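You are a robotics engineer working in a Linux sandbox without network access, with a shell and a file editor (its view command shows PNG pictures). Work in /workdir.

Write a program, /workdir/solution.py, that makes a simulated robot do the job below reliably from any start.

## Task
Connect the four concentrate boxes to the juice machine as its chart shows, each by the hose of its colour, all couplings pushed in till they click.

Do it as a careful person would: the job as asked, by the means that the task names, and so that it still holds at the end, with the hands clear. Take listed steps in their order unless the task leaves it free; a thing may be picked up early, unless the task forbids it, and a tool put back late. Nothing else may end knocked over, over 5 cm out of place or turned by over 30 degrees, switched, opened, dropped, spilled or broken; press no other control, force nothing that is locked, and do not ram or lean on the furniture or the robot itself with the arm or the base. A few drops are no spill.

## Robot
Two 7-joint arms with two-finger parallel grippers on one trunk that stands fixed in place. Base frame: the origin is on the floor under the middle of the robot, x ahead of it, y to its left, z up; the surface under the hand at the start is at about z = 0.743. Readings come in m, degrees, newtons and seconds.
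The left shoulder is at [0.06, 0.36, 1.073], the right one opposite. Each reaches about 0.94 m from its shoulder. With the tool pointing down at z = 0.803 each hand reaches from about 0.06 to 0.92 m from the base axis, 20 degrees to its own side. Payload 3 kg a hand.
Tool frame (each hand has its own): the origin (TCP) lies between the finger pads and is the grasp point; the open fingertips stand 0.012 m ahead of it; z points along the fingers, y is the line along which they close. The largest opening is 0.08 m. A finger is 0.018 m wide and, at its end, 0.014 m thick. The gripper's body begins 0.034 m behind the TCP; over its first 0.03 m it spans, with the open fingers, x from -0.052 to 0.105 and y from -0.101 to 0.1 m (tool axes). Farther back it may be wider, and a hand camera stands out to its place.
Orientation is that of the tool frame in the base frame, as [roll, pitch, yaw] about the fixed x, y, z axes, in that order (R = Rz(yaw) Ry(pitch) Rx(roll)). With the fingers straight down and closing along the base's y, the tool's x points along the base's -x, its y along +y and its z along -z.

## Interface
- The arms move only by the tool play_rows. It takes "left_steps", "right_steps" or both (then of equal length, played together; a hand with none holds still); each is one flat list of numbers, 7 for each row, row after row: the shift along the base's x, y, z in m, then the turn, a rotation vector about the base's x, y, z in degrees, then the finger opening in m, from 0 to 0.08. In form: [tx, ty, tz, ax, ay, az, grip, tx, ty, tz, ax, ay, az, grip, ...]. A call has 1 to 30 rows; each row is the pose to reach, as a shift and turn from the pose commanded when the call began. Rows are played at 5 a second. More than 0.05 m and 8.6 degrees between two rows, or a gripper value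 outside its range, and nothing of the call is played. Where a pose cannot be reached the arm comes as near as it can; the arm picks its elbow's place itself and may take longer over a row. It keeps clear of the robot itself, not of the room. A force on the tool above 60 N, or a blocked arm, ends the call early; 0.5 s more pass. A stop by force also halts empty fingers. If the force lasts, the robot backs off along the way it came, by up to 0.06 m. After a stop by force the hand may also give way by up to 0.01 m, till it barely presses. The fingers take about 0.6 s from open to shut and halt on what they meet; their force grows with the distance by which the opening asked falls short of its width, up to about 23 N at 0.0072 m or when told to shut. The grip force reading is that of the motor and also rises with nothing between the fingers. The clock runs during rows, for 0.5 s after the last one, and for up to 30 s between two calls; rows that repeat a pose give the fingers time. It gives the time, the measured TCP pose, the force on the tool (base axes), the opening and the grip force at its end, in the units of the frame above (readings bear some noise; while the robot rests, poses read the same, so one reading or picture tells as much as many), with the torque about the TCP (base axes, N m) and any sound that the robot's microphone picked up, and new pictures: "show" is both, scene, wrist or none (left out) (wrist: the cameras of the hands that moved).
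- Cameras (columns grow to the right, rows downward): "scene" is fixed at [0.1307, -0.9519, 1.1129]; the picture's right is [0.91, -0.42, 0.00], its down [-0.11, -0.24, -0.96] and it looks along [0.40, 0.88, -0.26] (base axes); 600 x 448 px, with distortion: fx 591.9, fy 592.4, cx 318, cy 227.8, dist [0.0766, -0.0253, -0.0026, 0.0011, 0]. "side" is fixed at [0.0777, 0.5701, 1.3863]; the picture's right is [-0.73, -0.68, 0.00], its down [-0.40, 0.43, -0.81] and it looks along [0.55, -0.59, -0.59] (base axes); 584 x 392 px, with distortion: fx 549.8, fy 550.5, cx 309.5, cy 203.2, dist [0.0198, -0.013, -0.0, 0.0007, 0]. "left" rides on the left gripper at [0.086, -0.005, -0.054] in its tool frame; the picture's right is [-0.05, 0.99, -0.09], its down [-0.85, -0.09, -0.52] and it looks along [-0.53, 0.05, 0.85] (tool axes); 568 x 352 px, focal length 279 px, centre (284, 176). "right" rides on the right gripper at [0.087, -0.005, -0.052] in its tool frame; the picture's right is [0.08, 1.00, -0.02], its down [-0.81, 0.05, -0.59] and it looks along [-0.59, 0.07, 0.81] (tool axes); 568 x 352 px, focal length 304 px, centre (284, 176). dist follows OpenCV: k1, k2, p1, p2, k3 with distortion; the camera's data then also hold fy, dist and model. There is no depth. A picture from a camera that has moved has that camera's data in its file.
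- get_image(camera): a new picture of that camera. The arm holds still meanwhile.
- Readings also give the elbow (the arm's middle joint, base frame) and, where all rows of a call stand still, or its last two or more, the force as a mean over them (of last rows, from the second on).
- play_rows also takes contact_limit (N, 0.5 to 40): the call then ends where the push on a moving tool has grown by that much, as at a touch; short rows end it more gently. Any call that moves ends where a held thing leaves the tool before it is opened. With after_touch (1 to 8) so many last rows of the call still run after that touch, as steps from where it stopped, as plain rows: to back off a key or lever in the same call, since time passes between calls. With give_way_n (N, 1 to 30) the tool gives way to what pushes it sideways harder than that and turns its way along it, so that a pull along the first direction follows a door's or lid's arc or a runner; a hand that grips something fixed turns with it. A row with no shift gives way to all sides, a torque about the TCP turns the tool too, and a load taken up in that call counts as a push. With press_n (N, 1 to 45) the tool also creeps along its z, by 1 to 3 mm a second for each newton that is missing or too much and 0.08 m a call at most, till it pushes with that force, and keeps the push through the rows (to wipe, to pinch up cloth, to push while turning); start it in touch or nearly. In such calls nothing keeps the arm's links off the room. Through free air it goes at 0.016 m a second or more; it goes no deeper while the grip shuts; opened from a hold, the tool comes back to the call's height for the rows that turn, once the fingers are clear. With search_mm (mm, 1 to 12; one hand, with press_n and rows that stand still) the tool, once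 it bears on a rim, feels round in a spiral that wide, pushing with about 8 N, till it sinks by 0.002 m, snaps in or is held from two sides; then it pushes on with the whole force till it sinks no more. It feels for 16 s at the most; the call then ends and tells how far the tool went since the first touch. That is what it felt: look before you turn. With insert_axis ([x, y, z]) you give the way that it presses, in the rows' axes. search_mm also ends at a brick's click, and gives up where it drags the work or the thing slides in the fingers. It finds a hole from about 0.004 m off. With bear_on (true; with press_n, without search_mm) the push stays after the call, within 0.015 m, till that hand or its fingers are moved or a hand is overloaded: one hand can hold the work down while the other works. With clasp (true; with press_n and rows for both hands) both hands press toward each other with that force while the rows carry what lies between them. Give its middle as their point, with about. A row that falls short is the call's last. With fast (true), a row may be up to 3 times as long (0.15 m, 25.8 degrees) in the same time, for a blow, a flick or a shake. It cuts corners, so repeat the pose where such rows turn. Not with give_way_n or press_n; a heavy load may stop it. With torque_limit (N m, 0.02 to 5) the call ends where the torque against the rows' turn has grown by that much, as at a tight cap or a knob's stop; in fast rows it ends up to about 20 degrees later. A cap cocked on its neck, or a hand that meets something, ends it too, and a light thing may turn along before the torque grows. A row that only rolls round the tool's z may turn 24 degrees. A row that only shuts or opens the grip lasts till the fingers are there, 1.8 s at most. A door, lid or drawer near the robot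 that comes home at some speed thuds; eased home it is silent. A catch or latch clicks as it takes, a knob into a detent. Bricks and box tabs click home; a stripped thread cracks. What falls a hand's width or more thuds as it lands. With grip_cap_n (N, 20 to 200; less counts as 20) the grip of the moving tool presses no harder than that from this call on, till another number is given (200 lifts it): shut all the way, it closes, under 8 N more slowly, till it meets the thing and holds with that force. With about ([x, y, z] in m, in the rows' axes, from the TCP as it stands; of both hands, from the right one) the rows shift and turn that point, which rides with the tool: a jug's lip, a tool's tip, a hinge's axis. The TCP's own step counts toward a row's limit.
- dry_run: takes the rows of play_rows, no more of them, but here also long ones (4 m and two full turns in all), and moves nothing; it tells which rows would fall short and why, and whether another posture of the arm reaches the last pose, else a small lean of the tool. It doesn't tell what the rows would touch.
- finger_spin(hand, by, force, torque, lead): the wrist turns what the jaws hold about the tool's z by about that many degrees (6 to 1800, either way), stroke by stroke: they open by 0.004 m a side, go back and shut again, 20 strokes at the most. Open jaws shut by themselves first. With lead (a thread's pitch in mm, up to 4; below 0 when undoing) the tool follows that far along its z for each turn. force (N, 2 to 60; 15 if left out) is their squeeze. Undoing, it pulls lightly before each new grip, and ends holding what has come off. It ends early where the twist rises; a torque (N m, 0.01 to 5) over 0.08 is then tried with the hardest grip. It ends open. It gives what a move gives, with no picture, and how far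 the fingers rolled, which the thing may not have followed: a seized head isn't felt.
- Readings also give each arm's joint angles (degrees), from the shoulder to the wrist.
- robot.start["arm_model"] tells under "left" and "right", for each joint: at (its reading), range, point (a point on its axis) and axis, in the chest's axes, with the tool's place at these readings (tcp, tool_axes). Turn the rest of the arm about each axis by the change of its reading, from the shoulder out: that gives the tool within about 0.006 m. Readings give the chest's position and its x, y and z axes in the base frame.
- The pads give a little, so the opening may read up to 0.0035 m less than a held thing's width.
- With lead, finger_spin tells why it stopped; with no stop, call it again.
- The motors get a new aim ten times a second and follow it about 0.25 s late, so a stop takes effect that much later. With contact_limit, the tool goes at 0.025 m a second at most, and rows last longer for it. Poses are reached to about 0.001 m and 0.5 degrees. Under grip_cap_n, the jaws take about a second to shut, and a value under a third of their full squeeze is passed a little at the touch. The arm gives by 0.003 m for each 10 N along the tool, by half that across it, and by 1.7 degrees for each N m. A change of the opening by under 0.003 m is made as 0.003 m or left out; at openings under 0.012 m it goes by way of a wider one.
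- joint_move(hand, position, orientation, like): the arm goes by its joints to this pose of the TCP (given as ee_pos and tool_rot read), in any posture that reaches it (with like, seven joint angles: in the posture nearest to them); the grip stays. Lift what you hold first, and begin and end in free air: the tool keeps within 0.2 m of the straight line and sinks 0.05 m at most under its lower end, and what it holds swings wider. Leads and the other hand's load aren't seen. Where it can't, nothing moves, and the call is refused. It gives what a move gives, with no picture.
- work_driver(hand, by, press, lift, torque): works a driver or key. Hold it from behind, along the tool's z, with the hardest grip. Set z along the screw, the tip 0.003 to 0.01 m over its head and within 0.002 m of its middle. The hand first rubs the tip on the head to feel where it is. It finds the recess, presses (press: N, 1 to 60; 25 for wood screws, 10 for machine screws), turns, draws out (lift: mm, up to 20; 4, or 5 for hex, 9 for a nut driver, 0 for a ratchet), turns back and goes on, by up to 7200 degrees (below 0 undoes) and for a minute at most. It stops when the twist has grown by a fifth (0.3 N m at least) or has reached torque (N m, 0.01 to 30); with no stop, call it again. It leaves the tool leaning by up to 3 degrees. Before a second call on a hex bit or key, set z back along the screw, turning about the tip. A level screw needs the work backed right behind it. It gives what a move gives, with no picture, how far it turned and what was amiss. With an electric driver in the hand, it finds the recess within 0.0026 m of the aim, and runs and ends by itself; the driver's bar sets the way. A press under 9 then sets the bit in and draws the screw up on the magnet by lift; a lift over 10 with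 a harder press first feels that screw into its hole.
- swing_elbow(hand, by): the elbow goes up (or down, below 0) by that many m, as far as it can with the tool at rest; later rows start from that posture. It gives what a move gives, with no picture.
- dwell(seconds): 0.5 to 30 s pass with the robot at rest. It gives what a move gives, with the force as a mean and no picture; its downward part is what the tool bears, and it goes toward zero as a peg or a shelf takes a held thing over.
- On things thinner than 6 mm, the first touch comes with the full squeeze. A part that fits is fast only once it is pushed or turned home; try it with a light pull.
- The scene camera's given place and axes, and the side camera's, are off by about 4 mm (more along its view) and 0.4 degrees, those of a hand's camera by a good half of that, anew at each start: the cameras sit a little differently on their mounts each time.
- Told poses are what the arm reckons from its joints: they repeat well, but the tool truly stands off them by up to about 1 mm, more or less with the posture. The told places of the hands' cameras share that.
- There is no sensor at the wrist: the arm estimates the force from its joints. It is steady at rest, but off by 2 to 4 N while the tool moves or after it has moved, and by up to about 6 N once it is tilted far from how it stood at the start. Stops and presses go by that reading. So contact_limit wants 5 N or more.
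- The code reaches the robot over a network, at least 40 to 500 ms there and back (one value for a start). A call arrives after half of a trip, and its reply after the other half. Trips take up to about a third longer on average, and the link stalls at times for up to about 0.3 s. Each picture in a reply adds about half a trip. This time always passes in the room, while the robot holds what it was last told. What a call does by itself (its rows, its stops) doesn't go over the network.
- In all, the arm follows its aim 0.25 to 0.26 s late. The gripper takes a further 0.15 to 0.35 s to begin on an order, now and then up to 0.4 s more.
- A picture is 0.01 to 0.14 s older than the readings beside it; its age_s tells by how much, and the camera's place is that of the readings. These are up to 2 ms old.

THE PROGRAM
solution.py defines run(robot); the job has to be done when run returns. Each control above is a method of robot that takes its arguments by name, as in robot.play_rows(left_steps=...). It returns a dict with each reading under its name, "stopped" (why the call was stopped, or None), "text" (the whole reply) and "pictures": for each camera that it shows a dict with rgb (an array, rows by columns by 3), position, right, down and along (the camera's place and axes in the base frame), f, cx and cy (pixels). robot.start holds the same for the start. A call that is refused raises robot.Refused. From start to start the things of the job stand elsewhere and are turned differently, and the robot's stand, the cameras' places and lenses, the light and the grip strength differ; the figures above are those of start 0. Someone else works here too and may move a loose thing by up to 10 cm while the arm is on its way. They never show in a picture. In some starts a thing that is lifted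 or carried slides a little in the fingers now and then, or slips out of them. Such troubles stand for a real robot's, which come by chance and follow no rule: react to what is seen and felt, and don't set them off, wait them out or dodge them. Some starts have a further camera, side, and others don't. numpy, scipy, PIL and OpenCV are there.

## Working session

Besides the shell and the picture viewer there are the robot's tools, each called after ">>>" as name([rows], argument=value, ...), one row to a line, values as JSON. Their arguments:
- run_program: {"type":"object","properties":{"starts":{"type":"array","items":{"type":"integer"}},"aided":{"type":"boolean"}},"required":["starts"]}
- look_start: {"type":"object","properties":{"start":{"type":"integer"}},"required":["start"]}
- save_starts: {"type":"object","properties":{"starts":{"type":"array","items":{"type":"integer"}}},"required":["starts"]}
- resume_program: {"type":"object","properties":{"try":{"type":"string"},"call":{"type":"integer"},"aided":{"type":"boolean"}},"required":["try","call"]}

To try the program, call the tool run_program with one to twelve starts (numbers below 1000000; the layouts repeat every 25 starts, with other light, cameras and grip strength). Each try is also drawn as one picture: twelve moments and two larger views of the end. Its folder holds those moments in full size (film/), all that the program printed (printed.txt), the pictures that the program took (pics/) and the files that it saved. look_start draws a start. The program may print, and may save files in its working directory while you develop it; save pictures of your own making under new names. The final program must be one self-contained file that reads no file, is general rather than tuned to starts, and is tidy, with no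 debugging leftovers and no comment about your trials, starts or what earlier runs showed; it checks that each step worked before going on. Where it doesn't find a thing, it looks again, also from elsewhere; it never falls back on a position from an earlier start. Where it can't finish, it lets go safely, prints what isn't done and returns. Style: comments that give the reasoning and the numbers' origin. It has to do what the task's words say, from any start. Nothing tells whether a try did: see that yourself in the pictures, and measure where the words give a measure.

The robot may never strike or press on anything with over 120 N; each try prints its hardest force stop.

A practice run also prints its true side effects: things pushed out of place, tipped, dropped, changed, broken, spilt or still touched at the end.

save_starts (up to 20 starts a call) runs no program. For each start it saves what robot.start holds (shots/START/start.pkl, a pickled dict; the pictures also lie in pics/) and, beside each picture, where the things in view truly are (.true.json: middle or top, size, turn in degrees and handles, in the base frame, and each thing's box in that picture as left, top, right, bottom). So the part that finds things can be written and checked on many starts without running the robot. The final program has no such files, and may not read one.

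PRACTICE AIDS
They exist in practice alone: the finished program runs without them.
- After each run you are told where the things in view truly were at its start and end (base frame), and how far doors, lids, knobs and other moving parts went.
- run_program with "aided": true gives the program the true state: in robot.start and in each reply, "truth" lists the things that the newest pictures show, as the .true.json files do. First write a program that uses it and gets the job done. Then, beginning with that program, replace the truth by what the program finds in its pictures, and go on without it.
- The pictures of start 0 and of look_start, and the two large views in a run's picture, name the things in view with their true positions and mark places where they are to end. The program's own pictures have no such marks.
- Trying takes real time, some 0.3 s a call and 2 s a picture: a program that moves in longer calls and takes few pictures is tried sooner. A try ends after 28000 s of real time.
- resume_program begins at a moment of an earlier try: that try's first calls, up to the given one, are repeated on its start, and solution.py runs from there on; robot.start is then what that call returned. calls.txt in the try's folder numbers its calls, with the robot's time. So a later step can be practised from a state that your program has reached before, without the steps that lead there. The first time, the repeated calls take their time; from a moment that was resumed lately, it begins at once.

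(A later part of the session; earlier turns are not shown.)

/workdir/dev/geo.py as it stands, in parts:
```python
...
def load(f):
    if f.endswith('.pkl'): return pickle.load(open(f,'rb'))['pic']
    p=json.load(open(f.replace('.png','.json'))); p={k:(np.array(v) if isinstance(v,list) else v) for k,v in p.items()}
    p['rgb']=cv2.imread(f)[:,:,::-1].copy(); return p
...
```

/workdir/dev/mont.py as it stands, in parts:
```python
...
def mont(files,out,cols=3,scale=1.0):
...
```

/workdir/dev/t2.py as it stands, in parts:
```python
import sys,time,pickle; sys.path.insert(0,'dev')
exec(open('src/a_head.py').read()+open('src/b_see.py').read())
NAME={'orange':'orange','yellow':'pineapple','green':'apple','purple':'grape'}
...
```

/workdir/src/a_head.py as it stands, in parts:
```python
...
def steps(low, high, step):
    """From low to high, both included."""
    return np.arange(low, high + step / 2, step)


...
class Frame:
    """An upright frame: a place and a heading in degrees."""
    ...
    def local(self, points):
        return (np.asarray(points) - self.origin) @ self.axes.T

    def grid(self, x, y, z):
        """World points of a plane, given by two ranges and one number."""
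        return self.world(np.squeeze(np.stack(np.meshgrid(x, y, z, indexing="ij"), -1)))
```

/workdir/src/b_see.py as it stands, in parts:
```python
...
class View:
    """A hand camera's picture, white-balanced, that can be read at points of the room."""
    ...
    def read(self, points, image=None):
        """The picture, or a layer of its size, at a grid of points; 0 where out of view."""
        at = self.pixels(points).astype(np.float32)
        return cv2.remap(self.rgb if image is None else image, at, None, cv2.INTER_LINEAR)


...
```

>>> run_program(starts=[301,305,307,309,310,311,312,314,315,317,321,323], aided=true)

```text
start 301: the program ran to its end; ended at 20 s after 9 calls; force stops 0; side effects: none; picture: runs/011_start301/film.png
truly, at the start (base frame, m): orange hose middle [0.639, -0.13, 0.739]; orange coupling middle [0.623, 0.156, 0.744], turned 148.0 degrees; orange coupling middle [0.625, -0.416, 0.744], turned 100.0 degrees; green hose middle [0.493, -0.18, 0.742]; green coupling middle [0.45, 0.099, 0.744], turned 179.0 degrees; green coupling middle [0.441, -0.453, 0.744], turned -31.0 degrees; purple hose middle [0.648, -0.131, 0.742]; purple coupling middle [0.553, 0.125, 0.744], turned 7.0 degrees; purple coupling middle [0.578, -0.371, 0.744], turned -144.0 degrees; yellow hose middle [0.531, -0.068, 0.739]; yellow coupling middle [0.521, 0.213, 0.744], turned -21.0 degrees; yellow coupling middle [0.456, -0.337, 0.744], turned 129.0 degrees; grape concentrate box middle [0.751, -0.346, 0.83], turned -96.0 degrees; apple concentrate box middle [0.773, 0.094, 0.83], turned -80.0 degrees; pineapple concentrate box middle [0.72, -0.512, 0.83], turned -57.0 degrees; orange concentrate box middle [0.785, 0.311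, 0.83], turned -55.0 degrees
truly, at the end (base frame, m): orange hose middle [0.639, -0.13, 0.739]; orange coupling middle [0.623, 0.156, 0.744], turned 148.0 degrees; orange coupling middle [0.625, -0.416, 0.744], turned 100.0 degrees; green hose middle [0.493, -0.18, 0.742]; green coupling middle [0.45, 0.099, 0.744], turned 179.0 degrees; green coupling middle [0.441, -0.453, 0.744], turned -31.0 degrees; purple hose middle [0.648, -0.131, 0.742]; purple coupling middle [0.553, 0.125, 0.744], turned 7.0 degrees; purple coupling middle [0.578, -0.371, 0.744], turned -144.0 degrees; yellow hose middle [0.531, -0.068, 0.739]; yellow coupling middle [0.521, 0.213, 0.744], turned -21.0 degrees; yellow coupling middle [0.456, -0.337, 0.744], turned 129.0 degrees

start 305: the program ran to its end; ended at 15 s after 9 calls; force stops 0; side effects: none; picture: runs/011_start305/film.png
truly, at the start (base frame, m): orange hose middle [0.643, -0.003, 0.75]; orange coupling middle [0.644, 0.283, 0.755], turned 27.0 degrees; orange coupling middle [0.683, -0.283, 0.755], turned 172.0 degrees; green hose middle [0.457, -0.087, 0.75]; green coupling middle [0.506, 0.193, 0.755], turned 84.0 degrees; green coupling middle [0.471, -0.366, 0.755], turned -180.0 degrees; purple hose middle [0.557, -0.215, 0.75]; purple coupling middle [0.549, 0.071, 0.755], turned 63.0 degrees; purple coupling middle [0.57, -0.501, 0.755], turned 157.0 degrees; yellow hose middle [0.596, -0.113, 0.75]; yellow coupling middle [0.569, 0.172, 0.755], turned 8.0 degrees; yellow coupling middle [0.628, -0.397, 0.755], turned -179.0 degrees; apple concentrate box middle [0.752, 0.106, 0.841], turned -97.0 degrees; orange concentrate box middle [0.791, 0.267, 0.841], turned -66.0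 degrees; grape concentrate box middle [0.78, -0.358, 0.841], turned -90.0 degrees; pineapple concentrate box middle [0.741, -0.54, 0.841], turned -41.0 degrees
truly, at the end (base frame, m): orange hose middle [0.643, -0.003, 0.75]; orange coupling middle [0.644, 0.283, 0.755], turned 27.0 degrees; orange coupling middle [0.683, -0.283, 0.755], turned 172.0 degrees; green hose middle [0.457, -0.087, 0.75]; green coupling middle [0.506, 0.193, 0.755], turned 84.0 degrees; green coupling middle [0.471, -0.366, 0.755], turned -180.0 degrees; purple hose middle [0.557, -0.215, 0.75]; purple coupling middle [0.549, 0.071, 0.755], turned 63.0 degrees; purple coupling middle [0.57, -0.501, 0.755], turned 157.0 degrees; yellow hose middle [0.596, -0.113, 0.75]; yellow coupling middle [0.569, 0.172, 0.755], turned 8.0 degrees; yellow coupling middle [0.628, -0.397, 0.755], turned -179.0 degrees; apple concentrate box middle [0.752, 0.106, 0.841], turned -97.0 degrees

start 307: the program ran to its end; ended at 16 s after 9 calls; force stops 0; side effects: none; picture: runs/011_start307/film.png
truly, at the start (base frame, m): orange hose middle [0.607, 0.101, 0.749]; orange coupling middle [0.514, 0.357, 0.75], turned -138.0 degrees; orange coupling middle [0.676, -0.168, 0.75], turned -62.0 degrees; green hose middle [0.442, 0.011, 0.745]; green coupling middle [0.396, 0.293, 0.75], turned 91.0 degrees; green coupling middle [0.488, -0.272, 0.75], turned 173.0 degrees; purple hose middle [0.632, -0.028, 0.745]; purple coupling middle [0.565, 0.25, 0.75], turned 71.0 degrees; purple coupling middle [0.698, -0.306, 0.75], turned -120.0 degrees; yellow hose middle [0.55, -0.083, 0.745]; yellow coupling middle [0.478, 0.18, 0.75], turned -158.0 degrees; yellow coupling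 middle [0.523, -0.363, 0.75], turned 162.0 degrees; apple concentrate box middle [0.713, 0.197, 0.835], turned -75.0 degrees; orange concentrate box middle [0.752, 0.381, 0.835], turned -91.0 degrees; grape concentrate box middle [0.83, -0.254, 0.835], turned -90.0 degrees; pineapple concentrate box middle [0.795, -0.416, 0.835], turned -77.0 degrees
truly, at the end (base frame, m): orange hose middle [0.607, 0.101, 0.749]; orange coupling middle [0.514, 0.357, 0.75], turned -138.0 degrees; orange coupling middle [0.676, -0.168, 0.75], turned -62.0 degrees; green hose middle [0.442, 0.011, 0.745]; green coupling middle [0.396, 0.293, 0.75], turned 91.0 degrees; green coupling middle [0.488, -0.272, 0.75], turned 173.0 degrees; purple hose middle [0.632, -0.028, 0.745]; purple coupling middle [0.565, 0.25, 0.75], turned 71.0 degrees; purple coupling middle [0.698, -0.306, 0.75], turned -120.0 degrees; yellow hose middle [0.55, -0.083, 0.745]; yellow coupling middle [0.478, 0.18, 0.75], turned -158.0 degrees; yellow coupling middle [0.523, -0.363, 0.75], turned 162.0 degrees; apple concentrate box middle [0.713, 0.197, 0.835], turned -75.0 degrees

start 309: the program ran to its end; ended at 18 s after 9 calls; force stops 0; side effects: none; picture: runs/011_start309/film.png
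truly, at the start (base frame, m): orange hose middle [0.56, -0.064, 0.752]; orange coupling middle [0.577, 0.22, 0.755], turned 174.0 degrees; orange coupling middle [0.522, -0.346, 0.755], turned -101.0 degrees; green hose middle [0.419, -0.021, 0.75]; green coupling middle [0.441, 0.255, 0.755], turned 166.0 degrees; green coupling middle [0.367, -0.298, 0.755], turned 163.0 degrees; purple hose middle [0.539, -0.196, 0.752]; purple coupling middle [0.543, 0.089, 0.755], turned 32.0 degrees; purple coupling middle [0.532, -0.481, 0.755], turned -176.0 degrees; yellow hose middle [0.418, -0.111, 0.753]; yellow coupling middle [0.479, 0.161, 0.755], turned -118.0 degrees; yellow coupling middle [0.464, -0.385, 0.755], turned -168.0 degrees; apple concentrate box middle [0.735, 0.123, 0.841], turned -80.0 degrees; grape concentrate box middle [0.7, -0.326, 0.841], turned -109.0 degrees; orange concentrate box middle [0.76, 0.313, 0.841], turned -100.0 degrees; pineapple concentrate box middle [0.702, -0.508, 0.841], turned -92.0 degrees
truly, at the end (base frame, m): orange hose middle [0.56, -0.064, 0.752]; orange coupling middle [0.577, 0.22, 0.755], turned 174.0 degrees; orange coupling middle [0.522, -0.346, 0.755], turned -101.0 degrees; green hose middle [0.419, -0.021, 0.75]; green coupling middle [0.441, 0.255, 0.755], turned 166.0 degrees; green coupling middle [0.367, -0.298, 0.755], turned 163.0 degrees; purple hose middle [0.539, -0.196, 0.752]; purple coupling middle [0.543, 0.089, 0.755], turned 32.0 degrees; purple coupling middle [0.532, -0.481, 0.755], turned -176.0 degrees; yellow hose middle [0.418, -0.111, 0.753]; yellow coupling middle [0.479, 0.161, 0.755], turned -118.0 degrees; yellow coupling middle [0.464, -0.385, 0.755], turned -168.0 degrees

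start 310: the program ran to its end; ended at 16 s after 9 calls; force stops 0; side effects: none; picture: runs/011_start310/film.png
truly, at the start (base frame, m): orange hose middle [0.609, 0.102, 0.74]; orange coupling middle [0.633, 0.384, 0.744], turned -18.0 degrees; orange coupling middle [0.619, -0.185, 0.744], turned -8.0 degrees; green hose middle [0.459, -0.04, 0.741]; green coupling middle [0.423, 0.242, 0.744], turned 168.0 degrees; green coupling middle [0.512, -0.318, 0.744], turned -170.0 degrees; purple hose middle [0.558, 0.09, 0.74]; purple coupling middle [0.526, 0.363, 0.744], turned -171.0 degrees; purple coupling middle [0.534, -0.193, 0.744], turned 179.0 degrees; yellow hose middle [0.454, 0.053, 0.742]; yellow coupling middle [0.467, 0.337, 0.744], turned 148.0 degrees; yellow coupling middle [0.453, -0.229, 0.745], turned -61.0 degrees; apple concentrate box middle [0.724, 0.262, 0.83], turned -88.0 degrees; pineapple concentrate box middle [0.705, -0.342, 0.83], turned -72.0 degrees; grape concentrate box middle [0.765, -0.178, 0.83], turned -71.0 degrees; orange concentrate box middle [0.738, 0.445, 0.83], turned -98.0 degrees
truly, at the end (base frame, m): orange hose middle [0.609, 0.102, 0.74]; orange coupling middle [0.633, 0.384, 0.744], turned -18.0 degrees; orange coupling middle [0.619, -0.185, 0.744], turned -8.0 degrees; green hose middle [0.459, -0.04, 0.741]; green coupling middle [0.423, 0.242, 0.744], turned 168.0 degrees; green coupling middle [0.512, -0.318, 0.744], turned -170.0 degrees; purple hose middle [0.558, 0.09, 0.74]; purple coupling middle [0.526, 0.363, 0.744], turned -171.0 degrees; purple coupling middle [0.534, -0.193, 0.744], turned 179.0 degrees; yellow hose middle [0.454, 0.053, 0.742]; yellow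 coupling middle [0.467, 0.337, 0.744], turned 148.0 degrees; yellow coupling middle [0.453, -0.229, 0.745], turned -61.0 degrees

start 311: the program ran to its end; ended at 18 s after 9 calls; force stops 0; side effects: none; picture: runs/011_start311/film.png
truly, at the start (base frame, m): orange hose middle [0.65, 0.012, 0.75]; orange coupling middle [0.617, 0.295, 0.755], turned -174.0 degrees; orange coupling middle [0.7, -0.266, 0.755], turned -175.0 degrees; green hose middle [0.465, -0.146, 0.749]; green coupling middle [0.541, 0.119, 0.755], turned -28.0 degrees; green coupling middle [0.531, -0.396, 0.755], turned -131.0 degrees; purple hose middle [0.595, -0.112, 0.752]; purple coupling middle [0.615, 0.164, 0.755], turned -119.0 degrees; purple coupling middle [0.621, -0.396, 0.755], turned 13.0 degrees; yellow hose middle [0.565, 0.033, 0.75]; yellow coupling middle [0.519, 0.312, 0.755], turned -178.0 degrees; yellow coupling middle [0.603, -0.248, 0.755], turned -166.0 degrees; grape concentrate box middle [0.848, -0.239, 0.841], turned -90.0 degrees; pineapple concentrate box middle [0.825, -0.446, 0.841], turned -81.0 degrees; apple concentrate box middle [0.804, 0.18, 0.841], turned -72.0 degrees; orange concentrate box middle [0.787, 0.34, 0.841], turned -95.0 degrees
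truly, at the end (base frame, m): orange hose middle [0.65, 0.012, 0.75]; orange coupling middle [0.617, 0.295, 0.755], turned -174.0 degrees; orange coupling middle [0.7, -0.266, 0.755], turned -175.0 degrees; green hose middle [0.465, -0.146, 0.749]; green coupling middle [0.541, 0.119, 0.755], turned -28.0 degrees; green coupling middle [0.531, -0.396, 0.755], turned -131.0 degrees; purple hose middle [0.595, -0.112, 0.752]; purple coupling middle [0.615, 0.164, 0.755], turned -119.0 degrees; purple coupling middle [0.621, -0.396, 0.755], turned 13.0 degrees; yellow hose middle [0.565, 0.033, 0.75]; yellow coupling middle [0.519, 0.312, 0.755], turned -178.0 degrees; yellow coupling middle [0.603, -0.248, 0.755], turned -166.0 degrees

start 312: the program ran to its end; ended at 16 s after 9 calls; force stops 0; side effects: none; picture: runs/011_start312/film.png
truly, at the start (base frame, m): orange hose middle [0.583, 0.024, 0.742]; orange coupling middle [0.59, 0.305, 0.746], turned 180.0 degrees; orange coupling middle [0.534, -0.257, 0.746], turned 5.0 degrees; green hose middle [0.426, -0.139, 0.743]; green coupling middle [0.454, 0.138, 0.747], turned -83.0 degrees; green coupling middle [0.369, -0.415, 0.746], turned 173.0 degrees; purple hose middle [0.647, -0.15, 0.742]; purple coupling middle [0.661, 0.124, 0.746], turned -179.0 degrees; purple coupling middle [0.542, -0.413, 0.746], turned 117.0 degrees; yellow hose middle [0.483, -0.055, 0.746]; yellow coupling middle [0.488, 0.223, 0.746], turned 166.0 degrees; yellow coupling middle [0.6, -0.295, 0.753], turned -23.0 degrees; grape concentrate box middle [0.726, -0.343, 0.832], turned -92.0 degrees; apple concentrate box middle [0.766, 0.183, 0.832], turned -88.0 degrees; orange concentrate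 box middle [0.753, 0.357, 0.832], turned -108.0 degrees; pineapple concentrate box middle [0.678, -0.489, 0.832], turned -78.0 degrees
truly, at the end (base frame, m): orange hose middle [0.583, 0.024, 0.742]; orange coupling middle [0.59, 0.305, 0.746], turned 180.0 degrees; orange coupling middle [0.534, -0.257, 0.746], turned 5.0 degrees; green hose middle [0.426, -0.139, 0.743]; green coupling middle [0.454, 0.138, 0.747], turned -83.0 degrees; green coupling middle [0.369, -0.415, 0.746], turned 173.0 degrees; purple hose middle [0.647, -0.15, 0.742]; purple coupling middle [0.661, 0.124, 0.746], turned -179.0 degrees; purple coupling middle [0.542, -0.413, 0.746], turned 117.0 degrees; yellow hose middle [0.483, -0.055, 0.746]; yellow coupling middle [0.488, 0.223, 0.746], turned 166.0 degrees; yellow coupling middle [0.6, -0.295, 0.753], turned -23.0 degrees

start 314: the program ran to its end; ended at 16 s after 9 calls; force stops 0; side effects: none; picture: runs/011_start314/film.png
truly, at the start (base frame, m): orange hose middle [0.57, -0.003, 0.74]; orange coupling middle [0.525, 0.279, 0.742], turned 16.0 degrees; orange coupling middle [0.604, -0.286, 0.743], turned -97.0 degrees; green hose middle [0.422, -0.216, 0.74]; green coupling middle [0.401, 0.069, 0.742], turned 5.0 degrees; green coupling middle [0.501, -0.487, 0.742], turned -160.0 degrees; purple hose middle [0.6, -0.184, 0.738]; purple coupling middle [0.625, 0.093, 0.742], turned -170.0 degrees; purple coupling middle [0.611, -0.456, 0.742], turned -156.0 degrees; yellow hose middle [0.416, -0.026, 0.74]; yellow coupling middle [0.445, 0.255, 0.742], turned 27.0 degrees; yellow coupling middle [0.475, -0.292, 0.742], turned -149.0 degrees; apple concentrate box middle [0.722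, 0.143, 0.828], turned -76.0 degrees; grape concentrate box middle [0.721, -0.323, 0.828], turned -108.0 degrees; pineapple concentrate box middle [0.717, -0.486, 0.828], turned -120.0 degrees; orange concentrate box middle [0.703, 0.389, 0.828], turned -64.0 degrees
truly, at the end (base frame, m): orange hose middle [0.57, -0.003, 0.74]; orange coupling middle [0.525, 0.279, 0.742], turned 16.0 degrees; orange coupling middle [0.604, -0.286, 0.743], turned -97.0 degrees; green hose middle [0.422, -0.216, 0.74]; green coupling middle [0.401, 0.069, 0.742], turned 5.0 degrees; green coupling middle [0.501, -0.487, 0.742], turned -160.0 degrees; purple hose middle [0.6, -0.184, 0.738]; purple coupling middle [0.625, 0.093, 0.742], turned -170.0 degrees; purple coupling middle [0.611, -0.456, 0.742], turned -156.0 degrees; yellow hose middle [0.416, -0.026, 0.74]; yellow coupling middle [0.445, 0.255, 0.742], turned 27.0 degrees; yellow coupling middle [0.475, -0.292, 0.742], turned -149.0 degrees

start 315: the program ran to its end; ended at 18 s after 9 calls; force stops 0; side effects: none; picture: runs/011_start315/film.png
truly, at the start (base frame, m): orange hose middle [0.683, -0.029, 0.756]; orange coupling middle [0.663, 0.257, 0.759], turned 171.0 degrees; orange coupling middle [0.734, -0.31, 0.759], turned 21.0 degrees; green hose middle [0.493, 0.025, 0.754]; green coupling middle [0.462, 0.308, 0.759], turned 32.0 degrees; green coupling middle [0.589, -0.237, 0.759], turned -156.0 degrees; purple hose middle [0.619, -0.122, 0.754]; purple coupling middle [0.573, 0.159, 0.759], turned 13.0 degrees; purple coupling middle [0.723, -0.387, 0.759], turned 74.0 degrees; yellow hose middle [0.676, -0.095, 0.756]; yellow coupling middle [0.755, 0.173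, 0.759], turned 172.0 degrees; yellow coupling middle [0.604, -0.363, 0.759], turned -13.0 degrees; grape concentrate box middle [0.853, -0.245, 0.845], turned -77.0 degrees; apple concentrate box middle [0.842, 0.225, 0.845], turned -69.0 degrees; orange concentrate box middle [0.832, 0.367, 0.845], turned -76.0 degrees; pineapple concentrate box middle [0.876, -0.472, 0.845], turned -112.0 degrees
truly, at the end (base frame, m): orange hose middle [0.683, -0.029, 0.756]; orange coupling middle [0.663, 0.257, 0.759], turned 171.0 degrees; orange coupling middle [0.734, -0.31, 0.759], turned 21.0 degrees; green hose middle [0.493, 0.025, 0.754]; green coupling middle [0.462, 0.308, 0.759], turned 32.0 degrees; green coupling middle [0.589, -0.237, 0.759], turned -156.0 degrees; purple hose middle [0.619, -0.122, 0.754]; purple coupling middle [0.573, 0.159, 0.759], turned 13.0 degrees; purple coupling middle [0.723, -0.387, 0.759], turned 74.0 degrees; yellow hose middle [0.676, -0.095, 0.756]; yellow coupling middle [0.755, 0.173, 0.759], turned 172.0 degrees; yellow coupling middle [0.604, -0.363, 0.759], turned -13.0 degrees

start 317: the program ran to its end; ended at 18 s after 9 calls; force stops 0; side effects: none; picture: runs/011_start317/film.png
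truly, at the start (base frame, m): orange hose middle [0.695, 0.069, 0.738]; orange coupling middle [0.681, 0.355, 0.743], turned 165.0 degrees; orange coupling middle [0.747, -0.21, 0.743], turned 177.0 degrees; green hose middle [0.61, -0.212, 0.738]; green coupling middle [0.529, 0.063, 0.743], turned 75.0 degrees; green coupling middle [0.69, -0.487, 0.743], turned 179.0 degrees; purple hose middle [0.652, -0.115, 0.741]; purple coupling middle [0.621, 0.168, 0.743], turned -172.0 degrees; purple coupling middle [0.738, -0.382, 0.743], turned -144.0 degrees; yellow hose middle [0.608, -0.05, 0.738]; yellow coupling middle [0.526, 0.225, 0.743], turned 134.0 degrees; yellow coupling middle [0.693, -0.323, 0.743], turned 172.0 degrees; apple concentrate box middle [0.798, 0.166, 0.829], turned -67.0 degrees; orange concentrate box middle [0.823, 0.376, 0.829], turned -83.0 degrees; grape concentrate box middle [0.861, -0.287, 0.829], turned -90.0 degrees
truly, at the end (base frame, m): orange hose middle [0.695, 0.069, 0.738]; orange coupling middle [0.681, 0.355, 0.743], turned 165.0 degrees; orange coupling middle [0.747, -0.21, 0.743], turned 177.0 degrees; green hose middle [0.61, -0.212, 0.738]; green coupling middle [0.529, 0.063, 0.743], turned 75.0 degrees; green coupling middle [0.69, -0.487, 0.743], turned 179.0 degrees; purple hose middle [0.652, -0.115, 0.741]; purple coupling middle [0.621, 0.168, 0.743], turned -172.0 degrees; purple coupling middle [0.738, -0.382, 0.743], turned -144.0 degrees; yellow hose middle [0.608, -0.05, 0.738]; yellow coupling middle [0.526, 0.225, 0.743], turned 134.0 degrees; yellow coupling middle [0.693, -0.323, 0.743], turned 172.0 degrees

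start 321: the program ran to its end; ended at 16 s after 9 calls; force stops 0; side effects: none; picture: runs/011_start321/film.png
truly, at the start (base frame, m): orange hose middle [0.64, -0.115, 0.744]; orange coupling middle [0.596, 0.16, 0.749], turned -72.0 degrees; orange coupling middle [0.657, -0.396, 0.748], turned 160.0 degrees; green hose middle [0.472, -0.176, 0.744]; green coupling middle [0.546, 0.091, 0.748], turned -27.0 degrees; green coupling middle [0.532, -0.435, 0.748], turned -154.0 degrees; purple hose middle [0.633, -0.234, 0.746]; purple coupling middle [0.719, 0.034, 0.748], turned -4.0 degrees; purple coupling middle [0.644, -0.506, 0.748], turned -164.0 degrees; yellow hose middle [0.584, 0.061, 0.744]; yellow coupling middle [0.549, 0.335, 0.748], turned -176.0 degrees; yellow coupling middle [0.518, -0.212, 0.748], turned 141.0 degrees; apple concentrate box middle [0.787, 0.171, 0.834], turned -92.0 degrees; grape concentrate box middle [0.817, -0.307, 0.834], turned -105.0 degrees; orange concentrate box middle [0.81, 0.346, 0.834], turned -46.0 degrees
truly, at the end (base frame, m): orange hose middle [0.64, -0.115, 0.744]; orange coupling middle [0.596, 0.16, 0.749], turned -72.0 degrees; orange coupling middle [0.657, -0.396, 0.748], turned 160.0 degrees; green hose middle [0.472, -0.176, 0.744]; green coupling middle [0.546, 0.091, 0.748], turned -27.0 degrees; green coupling middle [0.532, -0.435, 0.748], turned -154.0 degrees; purple hose middle [0.633, -0.234, 0.746]; purple coupling middle [0.719, 0.034, 0.748], turned -4.0 degrees; purple coupling middle [0.644, -0.506, 0.748], turned -164.0 degrees; yellow hose middle [0.584, 0.061, 0.744]; yellow coupling middle [0.549, 0.335, 0.748], turned -176.0 degrees; yellow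 coupling middle [0.518, -0.212, 0.748], turned 141.0 degrees

start 323: the simulator could not run this start; take another
```

```bash
cd /workdir && cat runs/011_start301/log.txt; grep -h -e MISS -e Frame runs/011_*/log.txt; cat > dev/t1.py <<'E'
import sys; sys.path.insert(0,'dev')
from geo import *; from mont import mont
import glob
ims=[]
for s in (301,305,307,309,310,312):
    for k in ('p003_left','p004_right','p005_left','p006_right'):
        ims.append(load(f'runs/011_start{s}/{k}.pkl')['rgb'][::-1,::-1,::-1].copy())
mont(ims,'view/b.png',4,0.7)
E
python3 dev/t1.py
```

```text
  c1 t2.3 l [0.4501 0.2397 1.1496] -22 38 0 F [-0.5, 1.0, -2.4] gap 0.0799    
  c1 t2.3 r [ 0.4501 -0.2402  1.1496] 22 38 0 F [-0.7, 1.4, -0.7] gap 0.0799    
  c2 picture p001_left
  c3 picture p002_right
0.88830125 Frame(origin=array([ 0.7199, -0.1137,  0.735 ]), heading=np.float64(-5.5))
  c4 t15.0 l [0.4853 0.1856 1.2099] -5 17 0 F [-1.9, 1.6, -0.2] gap 0.0799    
  c4 t15.0 r [ 0.4331 -0.3523  1.2098] -6 17 0 F [0.4, 1.2, 0.3] gap 0.0799    
  c5 picture p003_left
  c6 picture p004_right
  c7 t18.1 l [0.4664 0.1867 1.1727] -6 -7 0 F [-0.1, 1.2, 1.1] gap 0.0799    
  c7 t18.1 r [ 0.4144 -0.3505  1.1721] -5 -7 0 F [-1.0, 0.5, 1.2] gap 0.0799    
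  c8 picture p005_left
  c9 picture p006_right
0.88830125 Frame(origin=array([ 0.7199, -0.1137,  0.735 ]), heading=np.float64(-5.5))
0.853183 Frame(origin=array([ 0.7421, -0.1184,  0.747 ]), heading=np.float64(-2.0))
0.8889227 Frame(origin=array([ 0.731 , -0.0365,  0.742 ]), heading=np.float64(6.0))
0.91252553 Frame(origin=array([ 0.6991, -0.0988,  0.747 ]), heading=np.float64(-5.0))
0.7811843 Frame(origin=array([0.6955, 0.0507, 0.736 ]), heading=np.float64(3.0))
0.8930184 Frame(origin=array([ 0.788, -0.027,  0.746]), heading=np.float64(0.5))
0.9133548 Frame(origin=array([ 0.6989, -0.0546,  0.7405]), heading=np.float64(-5.0))
0.8786319 Frame(origin=array([ 0.6821, -0.0809,  0.735 ]), heading=np.float64(-2.0))
0.89097273 Frame(origin=array([ 0.7904, -0.0271,  0.7485]), heading=np.float64(3.0))
0.9006489 Frame(origin=array([ 0.7964, -0.0498,  0.7375]), heading=np.float64(5.5))
0.84673786 Frame(origin=array([ 0.768 , -0.0775,  0.7375]), heading=np.float64(1.5))
```

View /workdir/view/b.png

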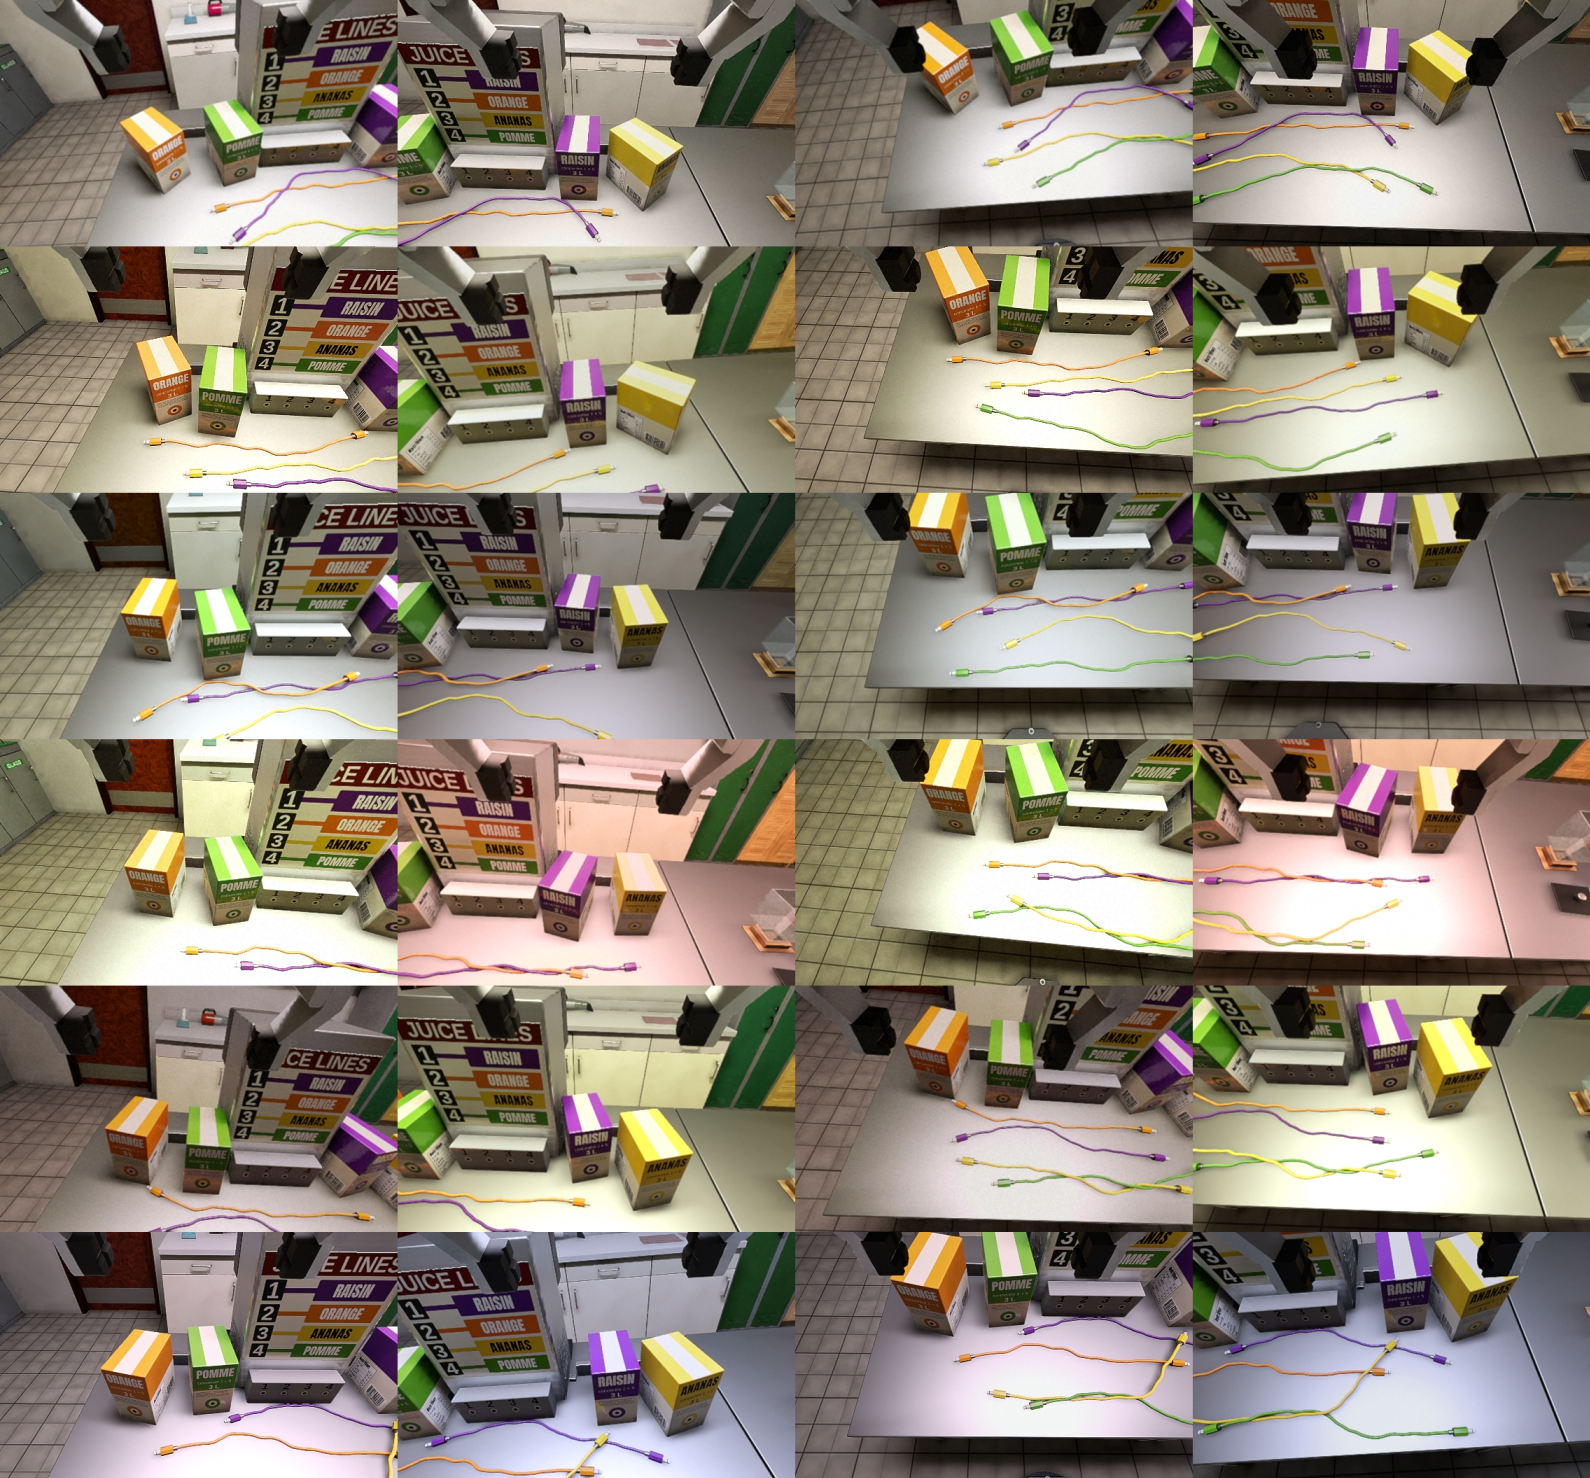

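```bash
cd /workdir && cat > dev/data.py <<'E'
import sys,time,pickle,glob; sys.path.insert(0,'dev')
NAME={'orange':'orange','yellow':'pineapple','green':'apple','purple':'grape'}
def surveys():
    """dir, machine, chart pics, box pics, hose pics, truth list"""
    M=pickle.load(open('view/m009.pkl','rb'))
    for d in sorted(glob.glob('runs/009_*')+glob.glob('runs/011_*')):
        P=[pickle.load(open(f,'rb')) for f in sorted(glob.glob(d+'/p0*.pkl'))]
        if len(P)<6: continue
        T={(t['name'],tuple(round(x,2) for x in t['centre'])):t for p in P for t in p['truth']}.values()
        p=[x['pic'] for x in P]
        if '009_' in d: yield d,M[d],p[2:4],p[0:2],p[4:6],list(T)
        else: yield d,P[3]['note']['machine'],p[0:2],p[2:4],p[4:6],list(T)
E
cat > dev/t3.py <<'E'
from data import *
exec(open('src/a_head.py').read()+open('src/b_see.py').read())
ims=[np.full((420,600,3),255,np.uint8) for _ in range(3)]
for d,m,ch,bx,ho,T in surveys():
    m=Frame(*m)
    for side in(0,1):
        p=ho[side]; v=View(p)
        raw=v.read(m.grid(steps(-.32,-.08,.004),steps(-.55,.55,.004),0),p['rgb'].astype(np.float32))
        hi,lo=raw.max(2),raw.min(2)
        g=raw[(lo>.6*hi)&(hi>60)&(hi<=235)]; cast=np.median(g/g.mean(1,keepdims=True),0)
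        def hs(p,g):
            raw=View(p).read(g,p['rgb'].astype(np.float32))
            h,s,val=cv2.split(cv2.cvtColor((raw/(cast+(1-cast)*(raw/255)**12)).astype(np.float32),cv2.COLOR_RGB2HSV))
            k=(s>.3)&(s*val>30)&(h<80)
            return (np.median(h[k]),np.median(raw[...,0][k])) if k.sum()>10 else None
        for t in T:
            c={'orange':(0,100,255),'yellow':(0,160,0),'pineapple':(0,160,0)}.get(t['name'].split()[0])
            if c is None or 'hose' in t['name'] or (m.local(t['centre'])[1]>0)!=(side==0): continue
            if 'box' in t['name']:
                f=Frame(np.array(t['centre']),t['yaw']+90)
                L=[(0,hs(bx[side],f.grid(steps(-.06,.06,.004),steps(.03,.045,.003),.095))),(1,hs(bx[side],f.grid(steps(-.04,.04,.004),steps(-.03,.03,.003),-.02)))]
            else: L=[(2,hs(p,Frame(np.array(t['centre']),0).grid(steps(-.012,.012,.001),steps(-.012,.012,.001),0)))]
            for k,r in L:
                if r: cv2.circle(ims[k],(int(r[1]*2.3),int(420-(r[0]-10)*7)),3,c,-1)
for im in ims:
    for h in range(20,70,5): y=420-(h-10)*7; cv2.line(im,(0,y),(600,y),(200,200,200)); cv2.putText(im,str(h),(0,y),0,.4,(0,0,0))
    for x in range(50,256,50): cv2.putText(im,str(x),(int(x*2.3)-10,415),0,.4,(0,0,0))
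cv2.imwrite('view/b.png',np.hstack(ims))
E
python3 dev/t3.py
```

```text
(no output)
```

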